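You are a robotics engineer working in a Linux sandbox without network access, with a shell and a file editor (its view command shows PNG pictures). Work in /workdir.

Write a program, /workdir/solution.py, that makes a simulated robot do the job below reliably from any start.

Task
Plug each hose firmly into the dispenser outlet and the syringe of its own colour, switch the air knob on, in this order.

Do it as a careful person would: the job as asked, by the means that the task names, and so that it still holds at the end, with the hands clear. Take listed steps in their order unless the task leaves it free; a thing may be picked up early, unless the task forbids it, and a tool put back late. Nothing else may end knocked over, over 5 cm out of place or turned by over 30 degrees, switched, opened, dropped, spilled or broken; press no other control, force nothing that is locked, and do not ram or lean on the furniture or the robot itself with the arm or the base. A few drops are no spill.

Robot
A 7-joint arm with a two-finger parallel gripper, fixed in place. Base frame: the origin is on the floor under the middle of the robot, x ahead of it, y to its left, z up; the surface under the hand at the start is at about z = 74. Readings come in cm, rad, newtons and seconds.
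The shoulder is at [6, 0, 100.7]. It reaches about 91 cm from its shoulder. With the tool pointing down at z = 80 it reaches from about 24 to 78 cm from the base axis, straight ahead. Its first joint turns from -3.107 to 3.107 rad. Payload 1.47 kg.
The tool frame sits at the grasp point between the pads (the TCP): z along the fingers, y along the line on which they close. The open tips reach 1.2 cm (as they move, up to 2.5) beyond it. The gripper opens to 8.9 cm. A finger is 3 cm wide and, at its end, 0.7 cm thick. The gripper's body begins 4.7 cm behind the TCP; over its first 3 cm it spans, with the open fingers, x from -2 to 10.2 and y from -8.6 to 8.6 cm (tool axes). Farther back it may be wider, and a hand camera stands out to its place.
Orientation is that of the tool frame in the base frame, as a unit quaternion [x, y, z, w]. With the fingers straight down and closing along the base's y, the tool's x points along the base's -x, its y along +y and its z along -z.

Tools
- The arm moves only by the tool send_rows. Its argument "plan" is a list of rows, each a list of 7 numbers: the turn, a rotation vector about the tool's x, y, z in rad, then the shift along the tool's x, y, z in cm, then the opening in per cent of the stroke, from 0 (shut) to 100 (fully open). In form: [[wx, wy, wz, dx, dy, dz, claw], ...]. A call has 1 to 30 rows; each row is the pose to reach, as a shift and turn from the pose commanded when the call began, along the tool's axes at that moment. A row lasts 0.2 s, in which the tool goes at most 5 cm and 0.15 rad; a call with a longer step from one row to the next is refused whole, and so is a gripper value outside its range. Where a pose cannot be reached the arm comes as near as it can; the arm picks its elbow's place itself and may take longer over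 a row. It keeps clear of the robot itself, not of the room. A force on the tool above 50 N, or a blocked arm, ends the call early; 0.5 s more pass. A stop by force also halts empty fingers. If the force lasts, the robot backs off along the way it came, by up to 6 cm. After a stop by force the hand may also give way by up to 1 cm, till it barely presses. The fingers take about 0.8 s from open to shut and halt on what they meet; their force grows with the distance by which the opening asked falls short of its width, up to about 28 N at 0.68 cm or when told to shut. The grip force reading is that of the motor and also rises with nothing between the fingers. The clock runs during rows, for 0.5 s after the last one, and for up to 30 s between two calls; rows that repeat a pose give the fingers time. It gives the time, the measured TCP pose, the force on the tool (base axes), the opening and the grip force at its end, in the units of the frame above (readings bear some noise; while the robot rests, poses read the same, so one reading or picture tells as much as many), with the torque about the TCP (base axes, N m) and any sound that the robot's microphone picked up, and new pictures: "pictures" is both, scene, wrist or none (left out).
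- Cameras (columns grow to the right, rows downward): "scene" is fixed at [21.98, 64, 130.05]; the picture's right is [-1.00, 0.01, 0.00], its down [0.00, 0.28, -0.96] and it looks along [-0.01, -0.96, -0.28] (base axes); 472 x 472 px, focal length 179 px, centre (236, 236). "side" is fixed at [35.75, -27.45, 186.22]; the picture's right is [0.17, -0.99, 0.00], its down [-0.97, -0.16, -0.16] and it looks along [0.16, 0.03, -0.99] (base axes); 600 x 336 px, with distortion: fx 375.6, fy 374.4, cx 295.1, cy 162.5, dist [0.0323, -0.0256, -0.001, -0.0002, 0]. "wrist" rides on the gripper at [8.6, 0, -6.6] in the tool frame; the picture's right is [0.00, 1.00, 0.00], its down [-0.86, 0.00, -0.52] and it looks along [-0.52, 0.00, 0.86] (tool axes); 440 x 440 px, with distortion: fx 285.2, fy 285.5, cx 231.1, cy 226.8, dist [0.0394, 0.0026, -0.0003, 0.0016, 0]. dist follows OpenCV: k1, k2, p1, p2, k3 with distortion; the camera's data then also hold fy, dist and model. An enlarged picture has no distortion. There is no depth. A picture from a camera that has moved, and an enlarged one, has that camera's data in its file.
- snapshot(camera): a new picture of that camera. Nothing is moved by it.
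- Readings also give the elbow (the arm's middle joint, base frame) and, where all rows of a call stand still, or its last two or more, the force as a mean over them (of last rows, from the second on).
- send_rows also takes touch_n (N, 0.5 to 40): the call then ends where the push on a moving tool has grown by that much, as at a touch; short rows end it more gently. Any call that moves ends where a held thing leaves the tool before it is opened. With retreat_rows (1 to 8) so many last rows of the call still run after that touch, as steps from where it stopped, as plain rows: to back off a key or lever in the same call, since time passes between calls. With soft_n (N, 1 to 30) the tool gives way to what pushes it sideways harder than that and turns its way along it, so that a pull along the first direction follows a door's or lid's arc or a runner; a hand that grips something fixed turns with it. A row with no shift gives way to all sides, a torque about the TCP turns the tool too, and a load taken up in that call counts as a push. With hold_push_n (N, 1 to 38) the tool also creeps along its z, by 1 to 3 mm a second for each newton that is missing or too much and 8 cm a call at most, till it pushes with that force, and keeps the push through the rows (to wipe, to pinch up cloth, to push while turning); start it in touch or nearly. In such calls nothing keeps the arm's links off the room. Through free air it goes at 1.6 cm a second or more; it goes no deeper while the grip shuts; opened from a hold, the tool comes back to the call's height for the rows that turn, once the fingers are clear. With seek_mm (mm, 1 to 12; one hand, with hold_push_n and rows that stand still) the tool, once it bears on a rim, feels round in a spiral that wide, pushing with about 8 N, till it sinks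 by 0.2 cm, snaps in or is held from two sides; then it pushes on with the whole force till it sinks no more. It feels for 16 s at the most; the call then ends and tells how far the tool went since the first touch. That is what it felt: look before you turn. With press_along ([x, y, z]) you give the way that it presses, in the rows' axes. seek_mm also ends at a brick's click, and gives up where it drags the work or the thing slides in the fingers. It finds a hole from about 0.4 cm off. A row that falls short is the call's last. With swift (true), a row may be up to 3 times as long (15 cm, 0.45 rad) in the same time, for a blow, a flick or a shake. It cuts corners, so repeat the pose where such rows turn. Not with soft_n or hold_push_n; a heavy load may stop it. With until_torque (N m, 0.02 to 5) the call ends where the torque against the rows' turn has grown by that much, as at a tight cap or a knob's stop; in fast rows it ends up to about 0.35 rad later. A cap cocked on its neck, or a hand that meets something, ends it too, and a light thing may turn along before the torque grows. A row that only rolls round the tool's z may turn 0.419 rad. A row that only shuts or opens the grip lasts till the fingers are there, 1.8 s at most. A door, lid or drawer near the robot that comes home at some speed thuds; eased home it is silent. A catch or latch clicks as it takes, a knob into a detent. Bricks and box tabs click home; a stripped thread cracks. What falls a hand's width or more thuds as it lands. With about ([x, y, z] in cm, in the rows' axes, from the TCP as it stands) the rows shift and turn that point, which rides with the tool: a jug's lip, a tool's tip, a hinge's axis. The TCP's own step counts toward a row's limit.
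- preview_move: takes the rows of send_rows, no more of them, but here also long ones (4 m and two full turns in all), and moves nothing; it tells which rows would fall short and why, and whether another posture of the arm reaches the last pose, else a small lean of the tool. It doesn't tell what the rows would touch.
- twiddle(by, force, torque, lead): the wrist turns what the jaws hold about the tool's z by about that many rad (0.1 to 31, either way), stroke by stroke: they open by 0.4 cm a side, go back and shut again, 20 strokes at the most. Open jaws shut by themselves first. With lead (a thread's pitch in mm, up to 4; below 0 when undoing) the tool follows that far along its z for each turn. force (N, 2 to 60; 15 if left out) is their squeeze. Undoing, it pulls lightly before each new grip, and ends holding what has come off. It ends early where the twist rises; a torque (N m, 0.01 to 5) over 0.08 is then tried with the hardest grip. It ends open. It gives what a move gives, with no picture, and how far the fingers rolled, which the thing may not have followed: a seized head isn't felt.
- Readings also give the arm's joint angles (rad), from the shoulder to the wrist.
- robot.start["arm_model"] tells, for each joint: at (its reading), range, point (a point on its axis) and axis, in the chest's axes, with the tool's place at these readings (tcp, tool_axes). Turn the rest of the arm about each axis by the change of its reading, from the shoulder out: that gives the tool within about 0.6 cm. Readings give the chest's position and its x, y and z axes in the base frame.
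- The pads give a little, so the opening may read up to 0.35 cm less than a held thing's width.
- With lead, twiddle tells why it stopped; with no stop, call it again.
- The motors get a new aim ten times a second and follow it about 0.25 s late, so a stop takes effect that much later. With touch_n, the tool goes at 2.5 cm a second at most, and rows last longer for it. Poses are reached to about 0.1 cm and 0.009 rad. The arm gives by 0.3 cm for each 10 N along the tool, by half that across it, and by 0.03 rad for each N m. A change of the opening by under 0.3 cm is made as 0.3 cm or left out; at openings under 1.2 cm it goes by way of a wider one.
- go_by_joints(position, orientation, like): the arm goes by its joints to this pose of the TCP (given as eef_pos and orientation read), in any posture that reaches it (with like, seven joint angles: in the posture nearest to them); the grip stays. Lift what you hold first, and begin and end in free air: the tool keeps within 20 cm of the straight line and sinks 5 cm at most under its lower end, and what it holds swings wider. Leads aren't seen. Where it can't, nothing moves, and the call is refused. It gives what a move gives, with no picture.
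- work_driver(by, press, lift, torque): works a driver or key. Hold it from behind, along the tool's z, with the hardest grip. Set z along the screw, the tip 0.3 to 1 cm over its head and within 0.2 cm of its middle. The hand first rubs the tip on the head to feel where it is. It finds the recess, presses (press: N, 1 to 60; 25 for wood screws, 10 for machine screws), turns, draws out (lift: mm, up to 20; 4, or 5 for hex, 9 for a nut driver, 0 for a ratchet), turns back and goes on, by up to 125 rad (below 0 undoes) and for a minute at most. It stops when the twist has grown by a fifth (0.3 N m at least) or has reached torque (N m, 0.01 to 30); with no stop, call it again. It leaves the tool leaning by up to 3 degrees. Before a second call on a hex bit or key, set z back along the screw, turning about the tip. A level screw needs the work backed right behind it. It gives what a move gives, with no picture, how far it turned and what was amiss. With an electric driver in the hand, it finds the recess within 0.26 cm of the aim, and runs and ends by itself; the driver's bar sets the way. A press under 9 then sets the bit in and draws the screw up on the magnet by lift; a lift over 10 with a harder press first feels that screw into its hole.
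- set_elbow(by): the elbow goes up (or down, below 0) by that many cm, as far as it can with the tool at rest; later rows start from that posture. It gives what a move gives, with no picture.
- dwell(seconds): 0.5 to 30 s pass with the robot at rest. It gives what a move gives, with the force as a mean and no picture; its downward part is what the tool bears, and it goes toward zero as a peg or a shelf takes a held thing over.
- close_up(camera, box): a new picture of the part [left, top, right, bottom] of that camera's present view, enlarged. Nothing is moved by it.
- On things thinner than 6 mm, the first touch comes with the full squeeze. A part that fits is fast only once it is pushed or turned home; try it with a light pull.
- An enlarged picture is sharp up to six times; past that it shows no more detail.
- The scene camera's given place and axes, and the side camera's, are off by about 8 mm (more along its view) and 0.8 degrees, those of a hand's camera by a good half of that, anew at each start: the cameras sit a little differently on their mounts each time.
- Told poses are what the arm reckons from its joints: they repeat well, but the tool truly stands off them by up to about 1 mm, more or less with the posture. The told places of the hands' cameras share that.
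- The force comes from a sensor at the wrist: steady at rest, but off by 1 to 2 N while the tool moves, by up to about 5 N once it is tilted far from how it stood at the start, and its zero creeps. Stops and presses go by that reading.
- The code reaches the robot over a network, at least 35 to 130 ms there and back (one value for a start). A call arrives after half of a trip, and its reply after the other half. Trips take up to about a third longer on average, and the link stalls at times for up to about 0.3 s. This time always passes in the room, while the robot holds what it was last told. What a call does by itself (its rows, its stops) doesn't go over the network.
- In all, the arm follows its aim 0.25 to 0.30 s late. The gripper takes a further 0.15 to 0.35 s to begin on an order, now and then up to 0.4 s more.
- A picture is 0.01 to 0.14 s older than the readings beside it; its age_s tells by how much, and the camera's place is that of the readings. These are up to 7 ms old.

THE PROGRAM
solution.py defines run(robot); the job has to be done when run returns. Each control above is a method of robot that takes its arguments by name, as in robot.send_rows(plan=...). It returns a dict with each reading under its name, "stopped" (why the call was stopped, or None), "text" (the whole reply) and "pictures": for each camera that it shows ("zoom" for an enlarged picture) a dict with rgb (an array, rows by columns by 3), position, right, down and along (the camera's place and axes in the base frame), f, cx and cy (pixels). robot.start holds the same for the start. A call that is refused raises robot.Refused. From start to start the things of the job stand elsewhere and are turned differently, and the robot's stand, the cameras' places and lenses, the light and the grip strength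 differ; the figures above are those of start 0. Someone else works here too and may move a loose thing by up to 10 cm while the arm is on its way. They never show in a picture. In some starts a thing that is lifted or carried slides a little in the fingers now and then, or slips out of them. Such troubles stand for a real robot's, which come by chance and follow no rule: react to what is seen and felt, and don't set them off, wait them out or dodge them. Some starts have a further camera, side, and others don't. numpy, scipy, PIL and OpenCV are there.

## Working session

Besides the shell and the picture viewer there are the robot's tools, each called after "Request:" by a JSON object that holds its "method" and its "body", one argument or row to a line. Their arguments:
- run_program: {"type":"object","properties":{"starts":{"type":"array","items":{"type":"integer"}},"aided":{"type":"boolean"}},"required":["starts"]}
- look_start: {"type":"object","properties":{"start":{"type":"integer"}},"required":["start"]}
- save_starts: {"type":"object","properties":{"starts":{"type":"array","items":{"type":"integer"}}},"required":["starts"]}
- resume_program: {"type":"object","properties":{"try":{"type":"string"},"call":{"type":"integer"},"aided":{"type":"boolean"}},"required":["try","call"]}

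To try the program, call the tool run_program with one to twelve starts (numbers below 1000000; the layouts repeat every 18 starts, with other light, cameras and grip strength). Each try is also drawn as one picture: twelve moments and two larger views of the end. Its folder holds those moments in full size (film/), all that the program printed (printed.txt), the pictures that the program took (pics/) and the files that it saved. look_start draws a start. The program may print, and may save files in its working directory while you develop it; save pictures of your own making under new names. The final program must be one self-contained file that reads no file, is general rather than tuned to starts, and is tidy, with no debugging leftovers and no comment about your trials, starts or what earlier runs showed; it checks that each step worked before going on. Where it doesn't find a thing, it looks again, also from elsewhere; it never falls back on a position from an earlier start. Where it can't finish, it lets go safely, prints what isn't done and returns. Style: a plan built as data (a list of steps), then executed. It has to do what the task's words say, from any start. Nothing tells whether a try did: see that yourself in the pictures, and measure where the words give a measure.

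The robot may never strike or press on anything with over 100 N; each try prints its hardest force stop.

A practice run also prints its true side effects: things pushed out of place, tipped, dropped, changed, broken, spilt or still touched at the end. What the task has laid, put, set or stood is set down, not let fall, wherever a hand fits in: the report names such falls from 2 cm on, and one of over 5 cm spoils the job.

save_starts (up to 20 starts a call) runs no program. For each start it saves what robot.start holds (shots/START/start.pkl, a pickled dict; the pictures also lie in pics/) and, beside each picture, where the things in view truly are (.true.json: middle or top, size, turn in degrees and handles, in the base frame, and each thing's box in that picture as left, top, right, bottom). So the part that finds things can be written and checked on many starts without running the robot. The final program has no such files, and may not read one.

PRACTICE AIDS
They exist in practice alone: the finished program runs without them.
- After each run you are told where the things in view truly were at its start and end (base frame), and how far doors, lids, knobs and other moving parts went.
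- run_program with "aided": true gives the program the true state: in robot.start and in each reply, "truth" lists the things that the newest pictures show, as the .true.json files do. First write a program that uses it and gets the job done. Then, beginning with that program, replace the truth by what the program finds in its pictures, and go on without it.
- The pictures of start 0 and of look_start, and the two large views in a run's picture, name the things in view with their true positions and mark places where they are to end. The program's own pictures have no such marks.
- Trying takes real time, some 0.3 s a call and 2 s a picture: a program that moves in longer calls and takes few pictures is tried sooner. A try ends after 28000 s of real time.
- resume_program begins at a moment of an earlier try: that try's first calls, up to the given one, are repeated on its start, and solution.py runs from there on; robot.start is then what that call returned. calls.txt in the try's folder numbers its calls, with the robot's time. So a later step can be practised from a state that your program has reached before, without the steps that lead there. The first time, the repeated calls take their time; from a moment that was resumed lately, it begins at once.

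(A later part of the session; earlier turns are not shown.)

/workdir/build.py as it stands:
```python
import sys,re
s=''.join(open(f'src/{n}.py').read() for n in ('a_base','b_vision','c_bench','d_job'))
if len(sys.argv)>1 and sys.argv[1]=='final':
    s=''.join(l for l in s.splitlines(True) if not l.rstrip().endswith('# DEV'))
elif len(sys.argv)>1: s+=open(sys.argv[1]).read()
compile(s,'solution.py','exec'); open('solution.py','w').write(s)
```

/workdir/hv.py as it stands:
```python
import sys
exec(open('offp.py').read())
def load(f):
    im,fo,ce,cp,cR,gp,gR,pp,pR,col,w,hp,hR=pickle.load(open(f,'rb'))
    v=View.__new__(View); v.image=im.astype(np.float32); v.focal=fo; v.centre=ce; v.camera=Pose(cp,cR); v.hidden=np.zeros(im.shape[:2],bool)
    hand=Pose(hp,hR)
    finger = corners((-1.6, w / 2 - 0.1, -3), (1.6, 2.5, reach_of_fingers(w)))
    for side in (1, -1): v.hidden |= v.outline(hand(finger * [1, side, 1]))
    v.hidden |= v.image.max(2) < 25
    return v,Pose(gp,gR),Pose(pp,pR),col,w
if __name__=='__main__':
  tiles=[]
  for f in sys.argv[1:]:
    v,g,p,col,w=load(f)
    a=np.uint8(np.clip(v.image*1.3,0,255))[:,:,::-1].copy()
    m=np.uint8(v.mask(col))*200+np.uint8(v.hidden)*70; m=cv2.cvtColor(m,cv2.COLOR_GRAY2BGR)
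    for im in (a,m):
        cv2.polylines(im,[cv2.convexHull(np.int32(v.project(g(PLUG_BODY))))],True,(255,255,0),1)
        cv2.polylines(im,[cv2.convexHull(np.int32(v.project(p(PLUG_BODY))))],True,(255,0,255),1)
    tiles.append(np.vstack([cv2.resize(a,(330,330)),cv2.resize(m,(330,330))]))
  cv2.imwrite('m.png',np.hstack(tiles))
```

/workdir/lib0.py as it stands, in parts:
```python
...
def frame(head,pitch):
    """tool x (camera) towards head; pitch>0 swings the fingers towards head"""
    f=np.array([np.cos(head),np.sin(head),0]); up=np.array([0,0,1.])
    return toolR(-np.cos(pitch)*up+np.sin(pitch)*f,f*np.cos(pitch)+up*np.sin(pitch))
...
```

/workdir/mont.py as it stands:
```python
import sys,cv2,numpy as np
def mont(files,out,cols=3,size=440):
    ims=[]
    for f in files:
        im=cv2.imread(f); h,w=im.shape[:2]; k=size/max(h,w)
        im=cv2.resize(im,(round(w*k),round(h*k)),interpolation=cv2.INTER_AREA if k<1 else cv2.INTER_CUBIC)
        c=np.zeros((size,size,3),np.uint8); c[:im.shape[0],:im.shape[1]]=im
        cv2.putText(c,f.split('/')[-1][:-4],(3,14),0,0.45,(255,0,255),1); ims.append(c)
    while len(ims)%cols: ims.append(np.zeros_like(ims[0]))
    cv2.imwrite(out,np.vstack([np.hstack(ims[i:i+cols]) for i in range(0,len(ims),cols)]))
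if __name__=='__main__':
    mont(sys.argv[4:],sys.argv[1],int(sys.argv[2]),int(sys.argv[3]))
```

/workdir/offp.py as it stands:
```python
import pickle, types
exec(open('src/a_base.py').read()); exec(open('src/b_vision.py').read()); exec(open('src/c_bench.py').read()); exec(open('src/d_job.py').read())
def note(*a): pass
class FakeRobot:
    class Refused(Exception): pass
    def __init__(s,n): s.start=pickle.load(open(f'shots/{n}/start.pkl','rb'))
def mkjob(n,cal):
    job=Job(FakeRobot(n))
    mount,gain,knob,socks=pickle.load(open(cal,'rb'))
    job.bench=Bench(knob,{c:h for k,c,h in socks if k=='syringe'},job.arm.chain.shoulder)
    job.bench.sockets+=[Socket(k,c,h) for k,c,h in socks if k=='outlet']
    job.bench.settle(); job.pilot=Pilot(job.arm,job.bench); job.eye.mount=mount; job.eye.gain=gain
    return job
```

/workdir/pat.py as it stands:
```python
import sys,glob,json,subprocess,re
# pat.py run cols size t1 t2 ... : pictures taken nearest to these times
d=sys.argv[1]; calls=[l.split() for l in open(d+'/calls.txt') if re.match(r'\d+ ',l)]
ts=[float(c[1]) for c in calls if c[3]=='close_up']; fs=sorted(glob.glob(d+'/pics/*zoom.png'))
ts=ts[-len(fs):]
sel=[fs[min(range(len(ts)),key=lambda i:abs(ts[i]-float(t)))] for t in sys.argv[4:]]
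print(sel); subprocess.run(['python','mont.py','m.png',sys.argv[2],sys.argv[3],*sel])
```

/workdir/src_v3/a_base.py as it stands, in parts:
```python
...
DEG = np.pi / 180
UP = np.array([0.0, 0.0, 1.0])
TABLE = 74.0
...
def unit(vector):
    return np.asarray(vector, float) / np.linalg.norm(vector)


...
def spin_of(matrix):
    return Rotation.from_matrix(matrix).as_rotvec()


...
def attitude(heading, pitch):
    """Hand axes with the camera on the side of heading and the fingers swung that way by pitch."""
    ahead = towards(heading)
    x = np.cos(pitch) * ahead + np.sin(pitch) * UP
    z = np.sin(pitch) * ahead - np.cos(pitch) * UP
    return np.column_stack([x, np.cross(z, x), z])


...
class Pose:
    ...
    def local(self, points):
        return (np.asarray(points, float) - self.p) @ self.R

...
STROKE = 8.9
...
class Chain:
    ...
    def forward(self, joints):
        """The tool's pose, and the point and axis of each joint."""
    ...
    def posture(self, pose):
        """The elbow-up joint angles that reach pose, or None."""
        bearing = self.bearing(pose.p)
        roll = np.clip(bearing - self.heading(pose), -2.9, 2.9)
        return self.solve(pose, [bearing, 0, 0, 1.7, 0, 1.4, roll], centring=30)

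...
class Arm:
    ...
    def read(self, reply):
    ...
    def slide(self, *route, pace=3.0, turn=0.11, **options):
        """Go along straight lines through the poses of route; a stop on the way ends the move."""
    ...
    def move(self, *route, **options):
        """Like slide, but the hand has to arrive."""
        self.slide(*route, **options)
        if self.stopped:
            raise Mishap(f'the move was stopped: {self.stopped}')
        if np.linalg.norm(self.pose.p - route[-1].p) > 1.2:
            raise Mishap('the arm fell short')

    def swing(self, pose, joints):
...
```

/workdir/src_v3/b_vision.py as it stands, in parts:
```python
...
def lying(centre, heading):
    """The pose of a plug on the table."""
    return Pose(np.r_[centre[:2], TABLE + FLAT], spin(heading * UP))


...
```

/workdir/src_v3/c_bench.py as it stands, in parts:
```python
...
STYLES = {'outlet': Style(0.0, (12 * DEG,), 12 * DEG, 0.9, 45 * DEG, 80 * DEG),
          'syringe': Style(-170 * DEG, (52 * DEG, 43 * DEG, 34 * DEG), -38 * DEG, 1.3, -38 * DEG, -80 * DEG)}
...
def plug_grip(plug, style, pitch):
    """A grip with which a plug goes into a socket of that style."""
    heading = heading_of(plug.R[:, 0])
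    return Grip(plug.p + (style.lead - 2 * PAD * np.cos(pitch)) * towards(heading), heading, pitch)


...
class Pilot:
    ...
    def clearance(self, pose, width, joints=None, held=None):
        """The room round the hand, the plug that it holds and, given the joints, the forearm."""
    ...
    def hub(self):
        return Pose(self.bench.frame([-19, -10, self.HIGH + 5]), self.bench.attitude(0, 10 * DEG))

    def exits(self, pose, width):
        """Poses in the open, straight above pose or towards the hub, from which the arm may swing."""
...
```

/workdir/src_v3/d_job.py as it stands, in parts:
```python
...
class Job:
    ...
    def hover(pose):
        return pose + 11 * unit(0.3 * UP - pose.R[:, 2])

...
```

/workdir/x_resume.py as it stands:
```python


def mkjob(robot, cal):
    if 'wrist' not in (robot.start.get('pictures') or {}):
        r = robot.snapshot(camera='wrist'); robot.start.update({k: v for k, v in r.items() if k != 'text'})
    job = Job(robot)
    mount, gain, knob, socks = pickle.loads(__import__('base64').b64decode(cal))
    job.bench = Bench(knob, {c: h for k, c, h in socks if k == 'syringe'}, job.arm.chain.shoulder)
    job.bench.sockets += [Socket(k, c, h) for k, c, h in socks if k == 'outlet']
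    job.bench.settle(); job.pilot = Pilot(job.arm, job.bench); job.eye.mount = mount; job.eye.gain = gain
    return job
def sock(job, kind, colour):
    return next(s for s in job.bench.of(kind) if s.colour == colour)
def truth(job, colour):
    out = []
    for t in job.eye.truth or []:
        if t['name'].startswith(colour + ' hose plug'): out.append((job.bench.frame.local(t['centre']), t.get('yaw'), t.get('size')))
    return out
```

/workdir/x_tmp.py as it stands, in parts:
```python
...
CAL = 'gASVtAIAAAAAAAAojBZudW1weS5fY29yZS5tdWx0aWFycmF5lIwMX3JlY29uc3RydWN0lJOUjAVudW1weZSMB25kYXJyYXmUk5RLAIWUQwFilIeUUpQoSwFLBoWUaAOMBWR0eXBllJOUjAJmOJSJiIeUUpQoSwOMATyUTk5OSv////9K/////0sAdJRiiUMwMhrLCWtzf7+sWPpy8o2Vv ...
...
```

```bash
cd /workdir && grep -v "blob\|^      \|inspect" runs/030_start33/log.txt | cut -c1-200 | head -150
```

```text
station -12 [array([39.79, 44.82, 84.7 ])] None
station -30 [array([39.8 , 44.86, 84.54])] {'red': array([55.74, 22.04, 88.78]), 'yellow': array([60.3 , 17.42, 88.88]), 'green': array([51.18, 26.69, 88.74])}
   no view -170 -35 23
adjust [6 6 6 4 4 4] [0.04 0.17 0.26] [-0.04 -0.47 -0.32] miss [0.01 0.03]
adjust [6 6 6 4 4 4] [0.04 0.17 0.26] [-0.04 -0.47 -0.32] miss [0.01 0.03]
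holes 44.924958536189436 [39.36 44.92 84.5 ] 
 [[ -4.59  -4.59  -4.59  -4.62  -4.62  -4.62]
 [-27.43 -33.95 -20.9    3.41  -2.42  -8.25]
 [ 88.45  88.45  88.45  78.45  78.45  78.45]]
84.2 free green syringe [-18.73 -39.11  74.8 ] -98 True False
84.2 free red syringe [ -7.97 -47.05  74.77] -86 False False
   shift [ -8.02 -46.35  74.77] -86 12 1.732 0.1 [-13.98   7.51   0.  ] 6
   down [ 0.02  0.   -0.01] [ 0.  -0.1  0.2]
   width 1.67
142.9 free red syringe [-23.49 -42.46  74.81] -118 True False
142.9 free yellow syringe [-25.95 -39.37  74.74] -89 True False
145.9 free green outlet [-5.6   6.89 74.81] 76 True [(np.True_, False)]
   shift [-9.41 -5.88 74.23] 52 40 0.45 0.1 [-11.19  -3.83   0.  ] 6
   ! 157.6 stopped in row 8: the force on the tool changed by as much as was asked; the commanded pose now lies on the row's line, as far along as the tool got []
   down [-0.02 -0.07 -0.06] [ 0.  -0.2  0.3]
   width 0.28
178.6 free green outlet [-11.72   0.99  74.79] 44 True [(np.False_, True)]
   shift [-11.72   0.99  74.79] 44 12 1.732 0.1 [-4.9   6.28  0.  ] 6
   down [ 0.02 -0.07 -0.06] [ 0.2 -0.1  0.2]
   width 1.67
206.6 free green outlet [-16.2    7.06  74.79] 81 True [(np.True_, True)]
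   relook [0.09 0.02 0.07] 0.9993619136637629 [] [23.   38.49 74.86] 35.70383411712743
   down [-0.01  0.07 -0.02] [0.1 0.1 0.5]
   width 1.71
   carry 0 [array([-16.26,   5.98,  79.5 ]), array([-16.37,  -8.25,  83.55]), array([-10.37,  -8.25,  80.55])]
   ! 244.3 None ['heard: snap']
250.9 insert green outlet (0, 0) home
259.5 free yellow outlet [-26.27   9.12  74.75] 91 True [(np.True_, True)]
   relook [0.08 0.01 0.07] 0.9998132972498346 [] [14.4  32.83 74.82] 45.07439055363727
   down [0.07 0.09 0.1 ] [ 0.3 -0.2  0.2]
   width 1.67
   carry 0 [array([-26.1 ,   7.98,  79.5 ]), array([-16.4 ,  -2.42,  83.56]), array([-10.4 ,  -2.42,  80.56])]
   ! 295.7 None ['heard: snap']
302.3 insert yellow outlet (0, 0) home
310.9 free red outlet [-14.37   1.11  74.78] 85 True [(np.True_, False)]
   shift [-14.37   1.11  74.78] 85 12 1.732 0.1 [-1.65  2.99  0.  ] 6
   down [ 0.03 -0.01 -0.01] [ 0.1 -0.1  0.2]
   width 1.67
337.7 free red outlet [-16.23   4.01  74.77] 83 True [(np.True_, True)]
   relook [0.07 0.02 0.08] 0.9999185057316159 [] [25.11 36.32 74.84] 37.34064427880185
   down [ 0.05  0.02 -0.02] [0.1 0.2 0.3]
   width 1.67
   carry 0 [array([-16.27,   2.88,  79.5 ]), array([-16.41,   3.41,  83.54]), array([-10.41,   3.41,  80.54])]
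   ! 373.3 None ['heard: snap']
379.9 insert red outlet (0, 0) home
389.1 free green syringe [-18.08 -34.1   74.79] -80 True [(np.True_, True), (np.True_, True), (np.True_, True)]
   relook [-0.02  0.07  0.05] 0.999434947529257 [] [50.62  8.08 74.84] -124.92363002510633
   down [-0.02 -0.    0.08] [ 0.3 -0.1  0.2]
   width 1.67
   carry 0 [array([-18.34, -32.45,  79.5 ]), array([-12.72, -21.28,  94.88]), array([ -6.72, -21.28,  94.88])]
   ! 425.7 None ['heard: snap']
432.5 insert green syringe (0, 0) home
   via hub
453.3 free red syringe [-16.44 -27.65  74.75] -139 True [(np.True_, False), (np.True_, False), (np.True_, False)]
   shift [-16.44 -27.65  74.75] -139 0 1.732 0.1 [-4.16 -5.77  0.  ] 6
   down [0.01 0.04 0.05] [-0.2  0.1  0.1]
   width 1.61
491.7 free red syringe [-20.37 -31.51  74.76] -124 True [(np.True_, False), (np.True_, False), (np.True_, True)]
   relook [ 0.1  -0.01 -0.01] 0.9889162094216343 [] [47.29  8.21 74.74] -174.42657789186862
   down [-0.06  0.06 -0.04] [-0.1  0.1  0.1]
   width 1.67
   carry 0 [array([-19.47, -30.46,  79.5 ]), array([-12.79, -27.81,  94.36]), array([ -6.79, -27.81,  94.36])]
528.8 insert red syringe (0, 0) rim
546.6 insert red syringe (0, 0) rim
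564.5 insert red syringe (0, 0.25) rim
583.6 insert red syringe (0, -0.25) rim
601.6 insert red syringe (0.25, 0) rim
619.5 insert red syringe (-0.25, 0) rim
637.5 insert red syringe (0, 0.45) rim
656.8 insert red syringe (0, -0.45) rim
658.9 MISHAP the pin does not find the hole
   carry 0 [array([ -7.3 , -28.01,  94.07]), array([-13.3 , -28.01,  94.07]), array([-19.47, -30.46,  79.98])]
684.8 free red syringe [-17.38 -29.37  74.74] 168 True [(np.True_, False), (np.True_, False), (np.True_, False)]
   shift [-17.38 -29.37  74.74] 168 0 1.732 0.1 [-4.72 -4.05  0.  ] 6
   via hub
   down [-0.01 -0.03  0.  ] [-0.2  0.1 -0.3]
   width 1.67
725.0 free red syringe [-16.66 -28.99  74.75] 170 True [(np.True_, False), (np.True_, False), (np.True_, False)]
   shift [-16.66 -28.99  74.75] 170 0 1.732 0.1 [-5.44 -4.43  0.  ] 6
   via hub
   down [ 0.02 -0.    0.01] [-0.2  0.4 -0.1]
   width 1.67
765.6 free red syringe [-17.5  -29.54  74.75] 174 True [(np.True_, False), (np.True_, False), (np.True_, False)]
   shift [-17.5  -29.54  74.75] 174 0 1.732 0.1 [-4.6  -3.88  0.  ] 6
   via hub
   down [ 0.01 -0.03  0.03] [-0.3  0.3 -0.1]
   width 1.67
805.6 free red syringe [-18.24 -29.94  74.74] -180 True [(np.True_, False), (np.True_, False), (np.True_, False)]
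   shift [-18.24 -29.94  74.74] -180 0 1.732 0.1 [-3.86 -3.49  0.  ] 6
   via hub
   down [0.04 0.03 0.  ] [-0.1  0.2 -0.3]
   width 1.64
845.2 free red syringe [-19.4  -29.99  74.74] -171 True [(np.True_, False), (np.True_, False), (np.True_, False)]
   shift [-19.4  -29.99  74.74] -171 0 1.732 0.1 [-2.7  -3.43  0.  ] 6
   via hub
   down [-0.03 -0.01 -0.03] [-0.2  0.1 -0.1]
   width 1.49
883.8 free red syringe [-19.87 -30.63  74.75] -160 True [(np.True_, False), (np.True_, False), (np.True_, False)]
   shift [-19.87 -30.63  74.75] -160 0 1.732 0.1 [-2.23 -2.8   0.  ] 6
   via hub
   down [ 0.12 -0.03  0.08] [-0.2  0.3 -0.1]
   width 1.61
922.0 free red syringe [-20.24 -30.94  74.75] -152 True [(np.True_, False), (np.True_, False), (np.True_, False)]
   shift [-20.24 -30.94  74.75] -152 0 1.732 0.1 [-0.36 -2.49  0.  ] 6
   via hub
   down [ 0.11 -0.02  0.02] [0.1 0.3 0.1]
   width 1.64
960.0 free red syringe [-20.23 -32.05  74.75] -140 True [(np.True_, False), (np.True_, False), (np.True_, False)]
   shift [-20.23 -32.05  74.75] -140 0 1.732 0.1 [-0.37 -2.88  0.  ] 6
   via hub
   down [ 0.03  0.05 -0.01] [0.1 0.2 0.1]
   width 1.67
997.9 free red syringe [-20.01 -32.62  74.75] -130 True [(np.True_, False), (np.True_, False), (np.True_, False)]
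   shift [-20.01 -32.62  74.75] -130 0 1.732 0.1 [ 3.91 -3.81  0.  ] 6
   down [0.04 0.01 0.02] [-0.1  0.4  0. ]
   width 1.67
1035.1 free red syringe [-15.8  -34.65  74.75] -117 True [(np.True_, False), (np.True_, False), (np.True_, False)]
   shift [-15.8  -34.65  74.75] -117 0 1.732 0.1 [-4.8 -0.   0. ] 6
   down [0.07 0.01 0.05] [0.2 0.3 0.1]
   width 1.67
1057.1 FAILED plug the second syringe the red plug could not be laid free
1073.7 free yellow syringe [-25.96 -39.36  74.75] -89 True [(np.True_, True), (np.True_, True), (np.True_, True)]
   crossings red yellow [-20.3  -32.67  74.75] [-11.99 -12.09  74.45] [] [24.26 26.53]
   relook [-0.03  0.09  0.05] 0.9992265994753801 [] [48.75 -1.19 74.79] -133.8169185089534
   down [ 0.03  0.03 -0.02] [0.1 0.1 0. ]
   width 1.67
   carry 21 [array([-25.91, -37.68,  79.5 ]), array([-19.26, -31.  ,  84.15]), array([-12.62, -34.31,  94.81]), array([ -6.62, -34.31,  94.81])]
   ! 1111.8 None ['heard: snap']
1118.5 insert yellow syringe (0, 0) home
   gap red syringe [ 1.41  0.06 -0.04] 0.0
   gap red syringe [0.39 0.36 0.19] 0.0
   gap red syringe [ 1.09  0.05 -0.04] 0.0
   gap yellow syringe [0.05 0.08 0.05] 0.99
   gap green syringe [0.06 0.01 0.05] 0.99
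   gap red outlet [ 0.03 -0.05  0.01] 1.0
   gap yellow outlet [ 0.03 -0.   -0.  ] 1.0
   gap green outlet [0.   0.09 0.03] 1.0
1170.5 free red syringe [-20.25 -32.65  74.75] -127 True [(np.True_, False), (np.True_, False), (np.True_, False)]
   shift [-20.25 -32.65  74.75] -127 0 1.732 0.1 [-3.35 -0.77  0.  ] 6
   down [0.02 0.03 0.04] [0.2 0.2 0. ]
   width 1.67
1207.3 free red syringe [-23.23 -31.12  74.74] -130 True [(np.True_, False), (np.True_, False), (np.True_, True)]
   relook [ 0.1   0.05 -0.01] 0.9864120489107976 [] [45.    6.53 74.74] -183.85123803731665
   down [-0.03  0.08  0.07] [0.2 0.2 0.1]
   width 1.67
```

```bash
cd /workdir && awk '/^491.7/,/^658.9/' runs/030_start33/log.txt | cut -c1-170 | head -90; python hv.py runs/030_start33/hand_0505.pkl runs/030_start33/hand_0513.pkl runs/030_start33/hand_0530.pkl runs/030_start33/hand_0411.pkl
```

```text
491.7 free red syringe [-20.37 -31.51  74.76] -124 True [(np.True_, False), (np.True_, False), (np.True_, True)]
    blob yellow [48.76 -1.29 74.76] -44 overlap 0.98 [0.3 0. ]
    blob red [47.29  8.21 74.74] -84 overlap 0.88 [0.36 0.  ]
   relook [ 0.1  -0.01 -0.01] 0.9889162094216343 [] [47.29  8.21 74.74] -174.42657789186862
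   down [-0.06  0.06 -0.04] [-0.1  0.1  0.1]
   width 1.67
   inspect [-0.24  0.02  0.  ] [-0.01 -0.1   0.03] 0.965 1.67 tip [-0.24  0.02  0.  ]
   carry 0 [array([-19.47, -30.46,  79.5 ]), array([-12.79, -27.81,  94.36]), array([ -6.79, -27.81,  94.36])]
   inspect [-0.02  0.04  0.  ] [-0.   -0.1   0.03] 0.96 1.67 tip [-0.02  0.04  0.  ]
      touch [-0.25  0.16  2.45] [ 0.08 -0.06 -0.21]
      5 [ 0.62 -0.24  4.61] [ 0.08 -0.08 -0.22] 1.67
      10 [0.05 0.12 9.82] [ 0.08 -0.07 -0.22] 1.67
      14 [ 0.11  0.37 13.72] [ 0.07 -0.07 -0.21] 1.67
      4 [ 0.13 -0.83  4.75] [ 0.08 -0.07 -0.21] 1.67
      0 [0.21 0.03 0.12] [ 0.14 -0.14 -0.15] 1.67
528.8 insert red syringe (0, 0) rim
   inspect [-0.02  0.04  0.  ] [-0.01 -0.09  0.03] 0.96 1.67 tip [-0.02  0.05  0.  ]
      touch [-0.28 -0.11  1.96] [ 0.03 -0.03 -0.22]
      5 [-0.    0.14  6.85] [ 0.03 -0.03 -0.22] 1.67
      10 [ 0.98 -0.22  9.03] [ 0.03 -0.03 -0.21] 1.67
      14 [ 0.24 -0.21 14.17] [ 0.03 -0.03 -0.22] 1.67
      4 [-1.28 -0.16  4.73] [ 0.03 -0.03 -0.21] 1.67
      0 [-0.05 -0.11 -0.12] [ 0.04 -0.06 -0.13] 1.67
546.6 insert red syringe (0, 0) rim
   inspect [-0.03  0.03  0.  ] [-0.   -0.1   0.03] 0.96 1.67 tip [-0.03  0.03  0.  ]
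      touch [-0.17  0.25  2.28] [ 0.29  0.1  -0.22]
      5 [0.17 0.17 5.89] [ 0.28  0.09 -0.23] 1.67
      10 [-0.24  0.71 10.26] [ 0.28  0.1  -0.22] 1.67
      14 [-0.13 -0.01 13.89] [ 0.28  0.09 -0.22] 1.67
      4 [-0.93 -0.35  4.55] [ 0.28  0.09 -0.22] 1.67
      0 [0.23 0.25 0.24] [ 0.26  0.12 -0.16] 1.67
564.5 insert red syringe (0, 0.25) rim
   inspect [-0.03  0.05  0.  ] [-0.01 -0.09  0.03] 0.962 1.67 tip [-0.03  0.05  0.  ]
      touch [-1.81  0.31  3.3 ] [-0.26 -0.1  -0.38]
      5 [-2.91  0.47  5.48] [-0.43 -0.12 -0.41] 1.67
      10 [-0.19  0.39  9.89] [-0.43 -0.11 -0.41] 1.67
      14 [ 0.07  0.47 13.59] [-0.43 -0.12 -0.41] 1.67
      4 [-0.33 -0.7   4.83] [-0.44 -0.11 -0.4 ] 1.67
      0 [ 0.5  -0.3   1.06] [-0.45 -0.11 -0.38] 1.67
583.6 insert red syringe (0, -0.25) rim
   inspect [-0.04  0.04  0.  ] [-0.01 -0.09  0.03] 0.965 1.67 tip [-0.04  0.04  0.  ]
      touch [-0.38  0.39  2.55] [ 0.03  0.26 -0.24]
      5 [-1.51  0.97  5.88] [ 0.02  0.26 -0.24] 1.67
      10 [-0.84 -0.42 10.32] [ 0.03  0.27 -0.24] 1.67
      14 [-0.13  0.25 14.  ] [ 0.02  0.26 -0.24] 1.67
      4 [0.67 0.05 4.87] [ 0.03  0.27 -0.24] 1.67
      0 [-0.02 -0.02  0.17] [ 0.12  0.27 -0.12] 1.67
601.6 insert red syringe (0.25, 0) rim
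   inspect [-0.04  0.05  0.  ] [-0.01 -0.09  0.03] 0.965 1.67 tip [-0.04  0.05  0.  ]
      touch [-0.39  1.17  2.82] [-0.02 -0.23 -0.24]
      5 [-0.4  -0.35  4.49] [-0.03 -0.22 -0.24] 1.67
      10 [-0.96  0.61 11.01] [-0.02 -0.23 -0.23] 1.67
      14 [-0.24  0.14 13.41] [-0.04 -0.23 -0.24] 1.67
      4 [-0.28 -0.3   5.01] [-0.03 -0.23 -0.24] 1.67
      0 [-0.49 -0.04  0.39] [-0.03 -0.21 -0.24] 1.67
619.5 insert red syringe (-0.25, 0) rim
   inspect [-0.05  0.05  0.  ] [-0.01 -0.09  0.03] 0.965 1.67 tip [-0.05  0.05  0.  ]
      touch [-0.22  0.25  1.84] [ 0.48 -0.05 -0.23]
      5 [-0.22  0.18  6.42] [ 0.48 -0.04 -0.24] 1.67
      10 [1.15 0.07 8.84] [ 0.47 -0.05 -0.23] 1.67
      14 [-0.23 -0.49 14.18] [ 0.47 -0.05 -0.24] 1.67
      4 [ 0.37 -0.88  5.31] [ 0.47 -0.06 -0.24] 1.67
      0 [ 0.06  0.13 -0.11] [ 0.55 -0.12 -0.06] 1.67
637.5 insert red syringe (0, 0.45) rim
   inspect [-0.05  0.04  0.  ] [-0.01 -0.1   0.03] 0.96 1.67 tip [-0.05  0.04  0.  ]
      touch [-1.86 -1.8   3.38] [-0.45 -0.13 -0.34]
      5 [-1.   -0.13  4.91] [-0.45 -0.13 -0.39] 1.67
      10 [1.27 0.36 9.91] [-0.45 -0.13 -0.39] 1.67
      14 [ 0.13 -0.16 13.85] [-0.45 -0.12 -0.4 ] 1.67
      4 [-0.49 -0.19  4.11] [-0.45 -0.13 -0.39] 1.67
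      0 [-0.87  1.14  0.35] [-0.46 -0.12 -0.33] 1.67
656.8 insert red syringe (0, -0.45) rim
658.9 MISHAP the pin does not find the hole
```

View /workdir/m.png

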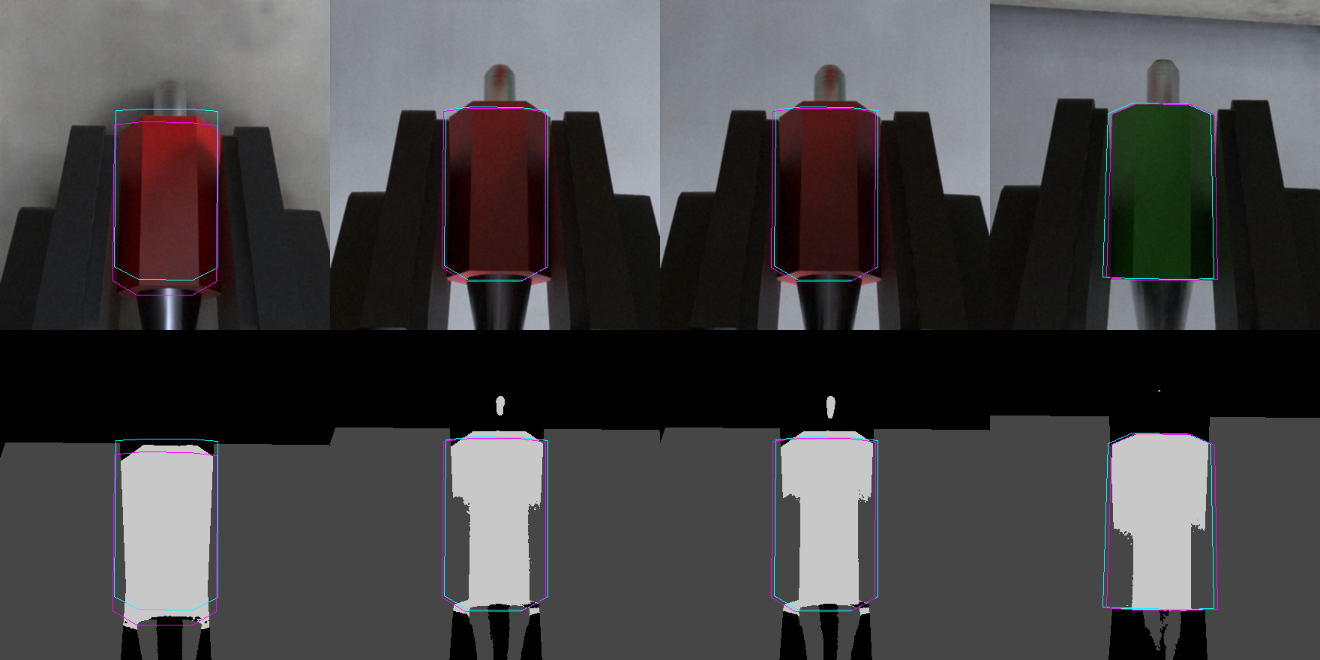

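```bash
cd /workdir && python pat.py runs/030_start33 3 440 145 389 453 491 498 684
```

```text
['runs/030_start33/pics/089_zoom.png', 'runs/030_start33/pics/1110_zoom.png', 'runs/030_start33/pics/1138_zoom.png', 'runs/030_start33/pics/1160_zoom.png', 'runs/030_start33/pics/1174_zoom.png', 'runs/030_start33/pics/1277_zoom.png']
```

View /workdir/m.png

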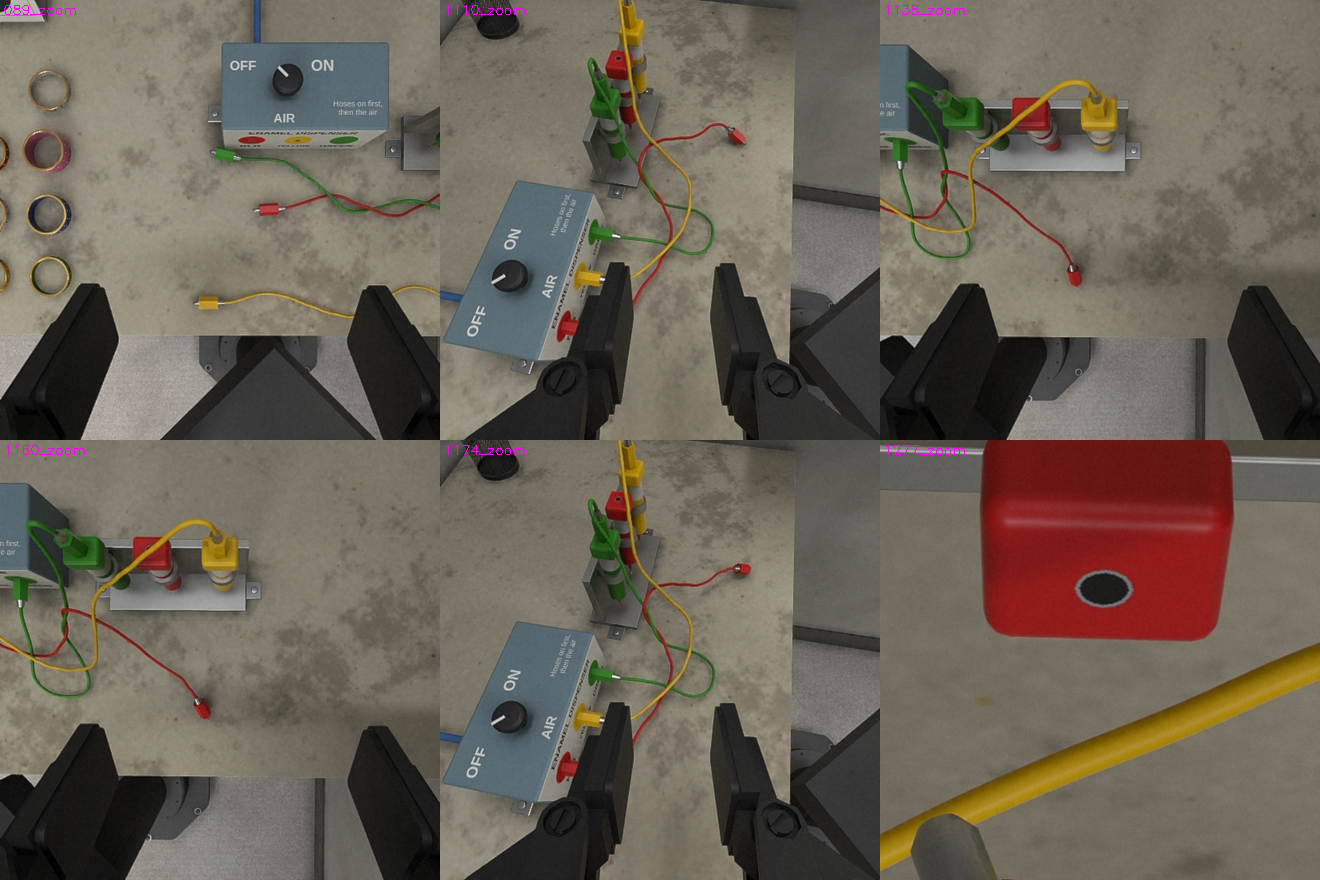

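```bash
cd /workdir && sed -i "s#fs=sorted(glob.glob(d+'/pics/\*zoom.png'))#fs=sorted(glob.glob(d+'/pics/*zoom.png'),key=lambda f:int(f.split('/')[-1].split('_')[0]))#" pat.py && python pat.py runs/030_start33 3 440 84 389 453 491 498 684
```

```text
['runs/030_start33/pics/066_zoom.png', 'runs/030_start33/pics/253_zoom.png', 'runs/030_start33/pics/294_zoom.png', 'runs/030_start33/pics/316_zoom.png', 'runs/030_start33/pics/319_zoom.png', 'runs/030_start33/pics/459_zoom.png']
```

View /workdir/m.png

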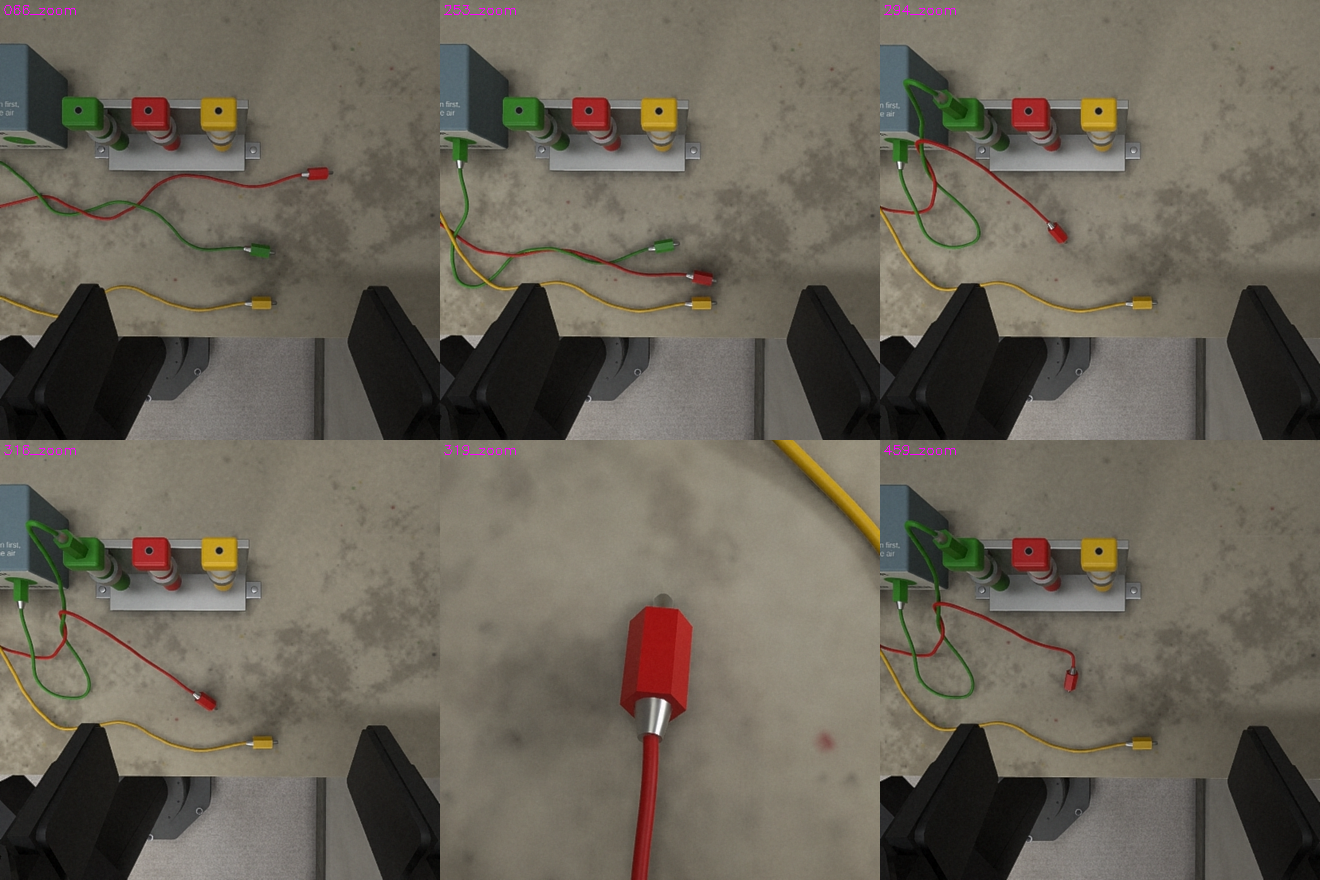

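```bash
cd /workdir && grep -v "blob\|^      \|inspect" runs/030_start28/log.txt | cut -c1-220 | sed -n '25,110p'; grep -n "close_up" runs/030_start33/calls.txt | awk '$2>480 && $2<510'
```

```text
182.1 free yellow outlet [-27.09   1.52  74.73] 77 True [(np.True_, False)]
   shift [-27.09   1.52  74.73] 77 0 1.732 0.1 [3.32 0.   0.  ] 6
   down [0.02 0.02 0.07] [ 0.1  0.  -0.1]
   width 1.68
208.2 free yellow outlet [-23.73   1.57  74.73] 81 True [(np.True_, True)]
   relook [0.09 0.12 0.08] 0.997915242286598 [] [30.98 10.44 74.81] -9.379693410434683
   down [-0.01  0.05  0.01] [-0.1 -0.1  0.1]
   width 1.68
   carry 0 [array([-23.83,   0.67,  79.5 ]), array([-16.51,  -2.4 ,  83.64]), array([-10.51,  -2.4 ,  80.64])]
242.5 insert yellow outlet (0, 0) rim
263.6 insert yellow outlet (0, 0) stiff
   ferrule 0.81
   ! 281.9 None ['heard: snap']
288.6 behind yellow outlet home
   via hub
303.1 free red outlet [-20.8   15.05  74.75] 96 True [(np.True_, True)]
   relook [0.12 0.05 0.15] 0.9996617940268724 [] [33.88 23.86 74.9 ] 6.468159979739198
   down [ 0.03  0.03 -0.02] [-0.3 -0.4 -0.1]
   width 1.68
   carry 0 [array([-20.52,  14.04,  79.5 ]), array([-16.55,   3.44,  83.59]), array([-10.55,   3.44,  80.59])]
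   ! 339.2 None ['heard: snap']
345.7 insert red outlet (0, 0) home
355.1 free green syringe [-19.12 -37.13  74.79] -70 True [(np.True_, False), (np.True_, True), (np.True_, True)]
   crossings red green [-15.63 -33.15  74.76] [-21.45  -7.86  74.45] [] [26.45]
   refused Refused('it found no way there; nothing moved')
361.4 MISHAP the arm fell short
369.5 free green syringe [-19.14 -37.15  74.79] -70 True [(np.True_, False), (np.True_, True), (np.True_, True)]
   crossings red green [-15.67 -33.16  74.75] [-21.66  -7.87  74.45] [] [26.43]
   refused Refused('it found no way there; nothing moved')
375.7 MISHAP the arm fell short
383.7 free green syringe [-19.15 -37.1   74.79] -70 True [(np.True_, False), (np.False_, True), (np.True_, True)]
   crossings red green [-15.67 -33.14  74.76] [-21.56  -7.89  74.45] [] [26.44]
   refused Refused('it found no way there; nothing moved')
391.0 MISHAP the arm fell short
400.0 free green syringe [-19.14 -37.11  74.79] -70 True [(np.True_, False), (np.False_, True), (np.True_, True)]
   crossings red green [-15.66 -33.13  74.76] [-21.51  -7.85  74.45] [] [26.45]
   refused Refused('it found no way there; nothing moved')
407.0 MISHAP the arm fell short
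416.1 free green syringe [-19.15 -37.11  74.78] -70 True [(np.True_, False), (np.False_, True), (np.False_, True)]
   crossings red green [-15.68 -33.14  74.75] [-21.49  -7.97  74.45] [] [26.43]
   shift [-19.15 -37.11  74.78] -70 12 1.732 0.1 [-0.27 -3.04  0.  ] 6
   down [ 0.06 -0.01  0.05] [0.2 0.  0. ]
   width 1.68
   via hub
446.9 free green syringe [-19.25 -40.16  74.8 ] -78 True [(np.True_, True), (np.True_, True), (np.True_, True)]
   crossings red green [-15.65 -33.17  74.75] [-21.66  -8.97  74.45] [] []
   refused Refused('it found no way there; nothing moved')
452.9 MISHAP the arm fell short
460.4 free green syringe [-19.25 -40.16  74.8 ] -77 True [(np.True_, True), (np.True_, True), (np.True_, True)]
   crossings red green [-15.64 -33.17  74.75] [-21.77  -9.02  74.45] [] []
   refused Refused('it found no way there; nothing moved')
466.4 MISHAP the arm fell short
475.3 free green syringe [-19.25 -40.13  74.8 ] -77 True [(np.False_, True), (np.True_, True), (np.True_, True)]
   crossings red green [-15.65 -33.15  74.76] [-21.73  -8.92  74.45] [] []
   refused Refused('it found no way there; nothing moved')
482.3 MISHAP the arm fell short
491.4 free green syringe [-19.25 -40.14  74.8 ] -77 True [(np.False_, True), (np.True_, True), (np.True_, True)]
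   crossings red green [-15.64 -33.14  74.77] [-21.63  -8.92  74.45] [] []
   refused Refused('it found no way there; nothing moved')
498.4 MISHAP the arm fell short
507.4 free green syringe [-19.26 -40.18  74.8 ] -78 True [(np.False_, True), (np.False_, True), (np.True_, True)]
   crossings red green [-15.66 -33.17  74.77] [-21.77  -9.01  74.45] [] []
   relook [0.05 0.21 0.11] 0.9998572784953877 [] [ 35.6  -31.2   74.91] -166.65075893741476
   down [-0.07  0.06 -0.02] [0.3 0.  0. ]
   width 1.68
   carry 0 [array([-19.58, -38.6 ,  79.5 ]), array([-12.98, -21.26,  94.54]), array([ -6.98, -21.26,  94.54])]
   ! 544.9 None ['heard: snap']
551.4 insert green syringe (0, 0) home
569.7 free red syringe [-15.68 -33.16  74.76] -84 True [(np.True_, False), (np.True_, True), (np.True_, True)]
   relook [0.1  0.15 0.14] 0.999918121002446 [] [ 39.2  -24.22  74.9 ] -173.35899357949484
   down [ 0.03 -0.06  0.05] [ 0.8 -0.1 -0.6]
   width 1.68
   carry 0 [array([-15.71, -31.57,  79.5 ]), array([-12.98, -27.79,  94.62]), array([ -6.98, -27.79,  94.62])]
   ! 608.7 None ['heard: snap']
615.4 insert red syringe (0, 0) home
   via hub
636.3 free yellow syringe [-24.6  -41.1   74.75] -90 True [(np.True_, True), (np.True_, True), (np.True_, True)]
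   refused Refused('it found no way there; nothing moved')
643.5 MISHAP the arm fell short
661.8 free yellow syringe [-24.59 -41.11  74.74] -89 True [(np.True_, True), (np.True_, True), (np.True_, True)]
   refused Refused('it found no way there; nothing moved')
668.9 MISHAP the arm fell short
686.6 free yellow syringe [-24.61 -41.09  74.75] -90 True [(np.False_, True), (np.True_, True), (np.True_, True)]
   refused Refused('it found no way there; nothing moved')
693.9 MISHAP the arm fell short
712.6 free yellow syringe [-24.6  -41.12  74.73] -89 True [(np.False_, True), (np.True_, True), (np.True_, True)]
270:270 481.2 s close_up
272:272 485.0 s close_up
274:274 487.9 s close_up
277:277 491.8 s close_up
280:280 498.3 s close_up
285:285 506.0 s close_up
```

```bash
cd /workdir && cat mkx.py; cat e1.py; cat runs/030_start33/pics/319_zoom.json; head -5 runs/030_start28/calls.txt; grep -n "go_by_joints" runs/030_start28/calls.txt | cut -c1-260 | sed -n '40,70p'
```

```text
import sys,base64,subprocess
# usage: mkx.py cal.pkl exp.py
cal=base64.b64encode(open(sys.argv[1],'rb').read()).decode()
open('x_tmp.py','w').write(open('x_resume.py').read()+f'CAL = {cal!r}\n'+open(sys.argv[2]).read())
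subprocess.run(['python','build.py','x_tmp.py'],check=True)
def run(robot):
    job = mkjob(robot, CAL); arm = job.arm; arm.opening = 100 * arm.width / STROKE
    for s in job.bench.of('outlet') + job.bench.ranked('syringe')[:1]: s.state = 'home'
    for step in make_plan()[9:]:
        r = perform(job, step)
        if r: print(step.aim, r)
{"position": [46.65, 10.86, 97.27], "right": [-0.9816, -0.1909, 0.0045], "down": [-0.1908, 0.9805, -0.047], "along": [0.0046, -0.047, -0.9988], "f": 828.2, "cx": 220.4, "cy": 288.4, "age_s": 0.024}1 1.4 s send_rows
2 5.0 s go_by_joints
3 5.1 s close_up
4 6.4 s go_by_joints
5 6.5 s close_up
304:304 511.6 s go_by_joints
334:334 558.9 s go_by_joints
336:336 562.8 s go_by_joints
338:338 565.9 s go_by_joints
340:340 568.0 s go_by_joints
343:343 574.3 s go_by_joints
374:374 621.8 s go_by_joints
375:375 625.4 s go_by_joints
377:377 629.4 s go_by_joints
379:379 632.4 s go_by_joints
381:381 634.6 s go_by_joints
388:388 650.4 s go_by_joints
390:390 654.3 s go_by_joints
392:392 657.3 s go_by_joints
394:394 659.6 s go_by_joints
401:401 675.8 s go_by_joints
403:403 679.8 s go_by_joints
405:405 682.9 s go_by_joints
407:407 685.1 s go_by_joints
415:415 701.6 s go_by_joints
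417:417 705.6 s go_by_joints
419:419 708.6 s go_by_joints
421:421 710.9 s go_by_joints
429:429 728.2 s go_by_joints
431:431 732.2 s go_by_joints
433:433 735.2 s go_by_joints
435:435 737.5 s go_by_joints
438:438 743.4 s go_by_joints
469:469 792.3 s go_by_joints
471:471 794.6 s go_by_joints
473:473 797.4 s go_by_joints
```

```bash
cd /workdir && cat x_resume.py; sed -n '195,215p' runs/030_start28/calls.txt; grep -c refused runs/0{22,23,30}*/log.txt; python - <<'E'
exec(open('offp.py').read())
np.set_printoptions(precision=2,suppress=True,linewidth=200)
job=mkjob(10,'runs/030_start28/cal.pkl'); b=job.bench; P=job.pilot; ch=job.arm.chain
print(b.heading/DEG,b.knob, ch.limits.T)
for (u,v,h),pit in [((-19.12,-37.13,-70),43),((-19.25,-40.16,-78),52),((-19.25,-40.16,-78),43),((-19.25,-40.16,-78),34),((-24.6,-41.1,-90),52),((-24.6,-41.1,-90),43),((-24.6,-41.1,-90),34)]:
    plug=lying(b.frame([u,v,0]),b.heading+h*DEG); g=plug_grip(plug,STYLES['syringe'],pit*DEG)
    hov=job.hover(g.pose()); e=next(P.exits(hov,STROKE),None)
    print(pit,e and e.p, e and ch.posture(e), e and round(P.clearance(e,STROKE,ch.posture(e)),1), e and np.linalg.norm(ch.forward(ch.posture(e))[1][5]-ch.shoulder))
axes = b.attitude(0, 31*DEG); own=-27.4
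pose = Pose(b.frame([-15, own-8, TABLE + 42]) - axes @ job.eye.seat.p, axes); print(pose.p, ch.posture(pose)); print('hub',P.hub().p, ch.posture(P.hub()))
E
```

```text
def mkjob(robot, cal):
    if 'wrist' not in (robot.start.get('pictures') or {}):
        r = robot.snapshot(camera='wrist'); robot.start.update({k: v for k, v in r.items() if k != 'text'})
    job = Job(robot)
    mount, gain, knob, socks = pickle.loads(__import__('base64').b64decode(cal))
    job.bench = Bench(knob, {c: h for k, c, h in socks if k == 'syringe'}, job.arm.chain.shoulder)
    job.bench.sockets += [Socket(k, c, h) for k, c, h in socks if k == 'outlet']
    job.bench.settle(); job.pilot = Pilot(job.arm, job.bench); job.eye.mount = mount; job.eye.gain = gain
    return job
def sock(job, kind, colour):
    return next(s for s in job.bench.of(kind) if s.colour == colour)
def truth(job, colour):
    out = []
    for t in job.eye.truth or []:
        if t['name'].startswith(colour + ' hose plug'): out.append((job.bench.frame.local(t['centre']), t.get('yaw'), t.get('size')))
    return out
195 322.9 s close_up
196 325.3 s send_rows
197 326.6 s send_rows
198 327.8 s send_rows
199 329.1 s send_rows
200 330.3 s send_rows
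201 331.6 s send_rows
202 332.8 s send_rows
203 334.1 s send_rows
204 335.4 s send_rows
205 336.6 s send_rows
206 337.9 s send_rows
207 339.2 s send_rows
208 340.4 s send_rows
209 341.9 s send_rows
210 343.1 s send_rows
211 344.4 s send_rows
212 345.7 s send_rows
213 347.1 s send_rows
214 349.6 s send_rows
215 351.1 s send_rows
runs/022_start22/log.txt:0
runs/022_start27/log.txt:0
runs/022_start29/log.txt:0
runs/022_start31/log.txt:0
runs/023_start18/log.txt:0
runs/023_start19/log.txt:0
runs/023_start20/log.txt:0
runs/023_start21/log.txt:0
runs/023_start23/log.txt:0
runs/023_start49/log.txt:0
runs/030_start25/log.txt:0
runs/030_start26/log.txt:0
runs/030_start28/log.txt:12
runs/030_start30/log.txt:0
runs/030_start32/log.txt:0
runs/030_start33/log.txt:0
runs/030_start34/log.txt:0
runs/030_start35/log.txt:0
0.2633167410070609 [54.63  8.86 84.59] [[-3.01 -1.98 -3.01 -0.01 -3.01 -1.62 -3.01]
 [ 3.01  2.02  3.01  3.12  3.01  3.07  3.01]]
43 [ 33.06 -21.26  99.  ] [-0.73 -0.91  0.27  2.92 -0.49  0.57  1.07] 10.4 20.40923669578408
52 [ 33.7  -22.82  99.  ] [-0.81 -0.82  0.39  2.89 -0.8   0.56  1.5 ] 9.5 21.34576371763744
43 [ 33.95 -23.99  99.  ] [-0.78 -0.73  0.28  2.81 -0.64  0.61  1.29] 8.3 23.765971416948656
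34 [ 34.24 -25.31  99.  ] [-0.76 -0.63  0.18  2.71 -0.48  0.68  1.09] 5.9 26.791641008001168
52 [ 30.18 -23.59  99.  ] [-0.72 -0.81  0.34  2.86 -0.82  0.8   1.66] 9.8 22.13506438778678
43 [ 30.18 -24.78  99.  ] [-0.77 -0.77  0.27  2.8  -0.65  0.77  1.43] 8.3 23.904367634681886
34 [ 30.19 -26.13  99.  ] [-0.8  -0.69  0.19  2.72 -0.5   0.79  1.23] 5.6 26.33038482768985
[ 35.83 -26.62 105.85] [-0.77 -0.55 -0.13  2.43  0.43  0.95 -1.1 ]
hub [ 35.67  -1.23 104.  ] [-0.04 -0.79 -0.    2.53  0.01  1.23 -0.05]
```

```bash
cd /workdir && cat > e1.py <<'E'
def run(robot):
    job = mkjob(robot, CAL); arm = job.arm; b = job.bench; P = job.pilot; ch = arm.chain
    arm.move(arm.pose + max(0.0, TABLE + 44 - arm.pose.p[2]) * UP)
    arm.swing(P.hub(), ch.posture(P.hub()))
    for (u,v,h),pit in [((-19.25,-40.16,-78),52),((-24.6,-41.1,-90),52)]:
        plug=lying(b.frame([u,v,0]),b.heading+h*DEG); g=plug_grip(plug,STYLES['syringe'],pit*DEG)
        hov=job.hover(g.pose()); e=next(P.exits(hov,STROKE),None)
        d = unit((e.p - ch.shoulder) * [1, 1, 0])
        far = e + 9 * d + 3 * UP
        arm.swing(far, ch.posture(far))
        r = robot.preview_move(plan=[[*spin_of(arm.pose.R.T @ e.R), *arm.pose.local(e.p), 100]])
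        print(r['text'])
        for k in range(12):
            goal = far - (k + 1) * d
            arm.slide(goal)
            print(k, round(np.linalg.norm(arm.pose.p - goal.p), 2), arm.joints, round(np.linalg.norm(ch.forward(arm.joints)[1][5] - ch.shoulder), 1), round(ch.posture(goal)[3], 2) if ch.posture(goal) is not None else None)
            if np.linalg.norm(arm.pose.p - goal.p) > 1.5:
                print(arm.reply['text'][:400]); break
        arm.slide(far)
E
python mkx.py runs/030_start28/cal.pkl e1.py
```

```text
(no output)
```

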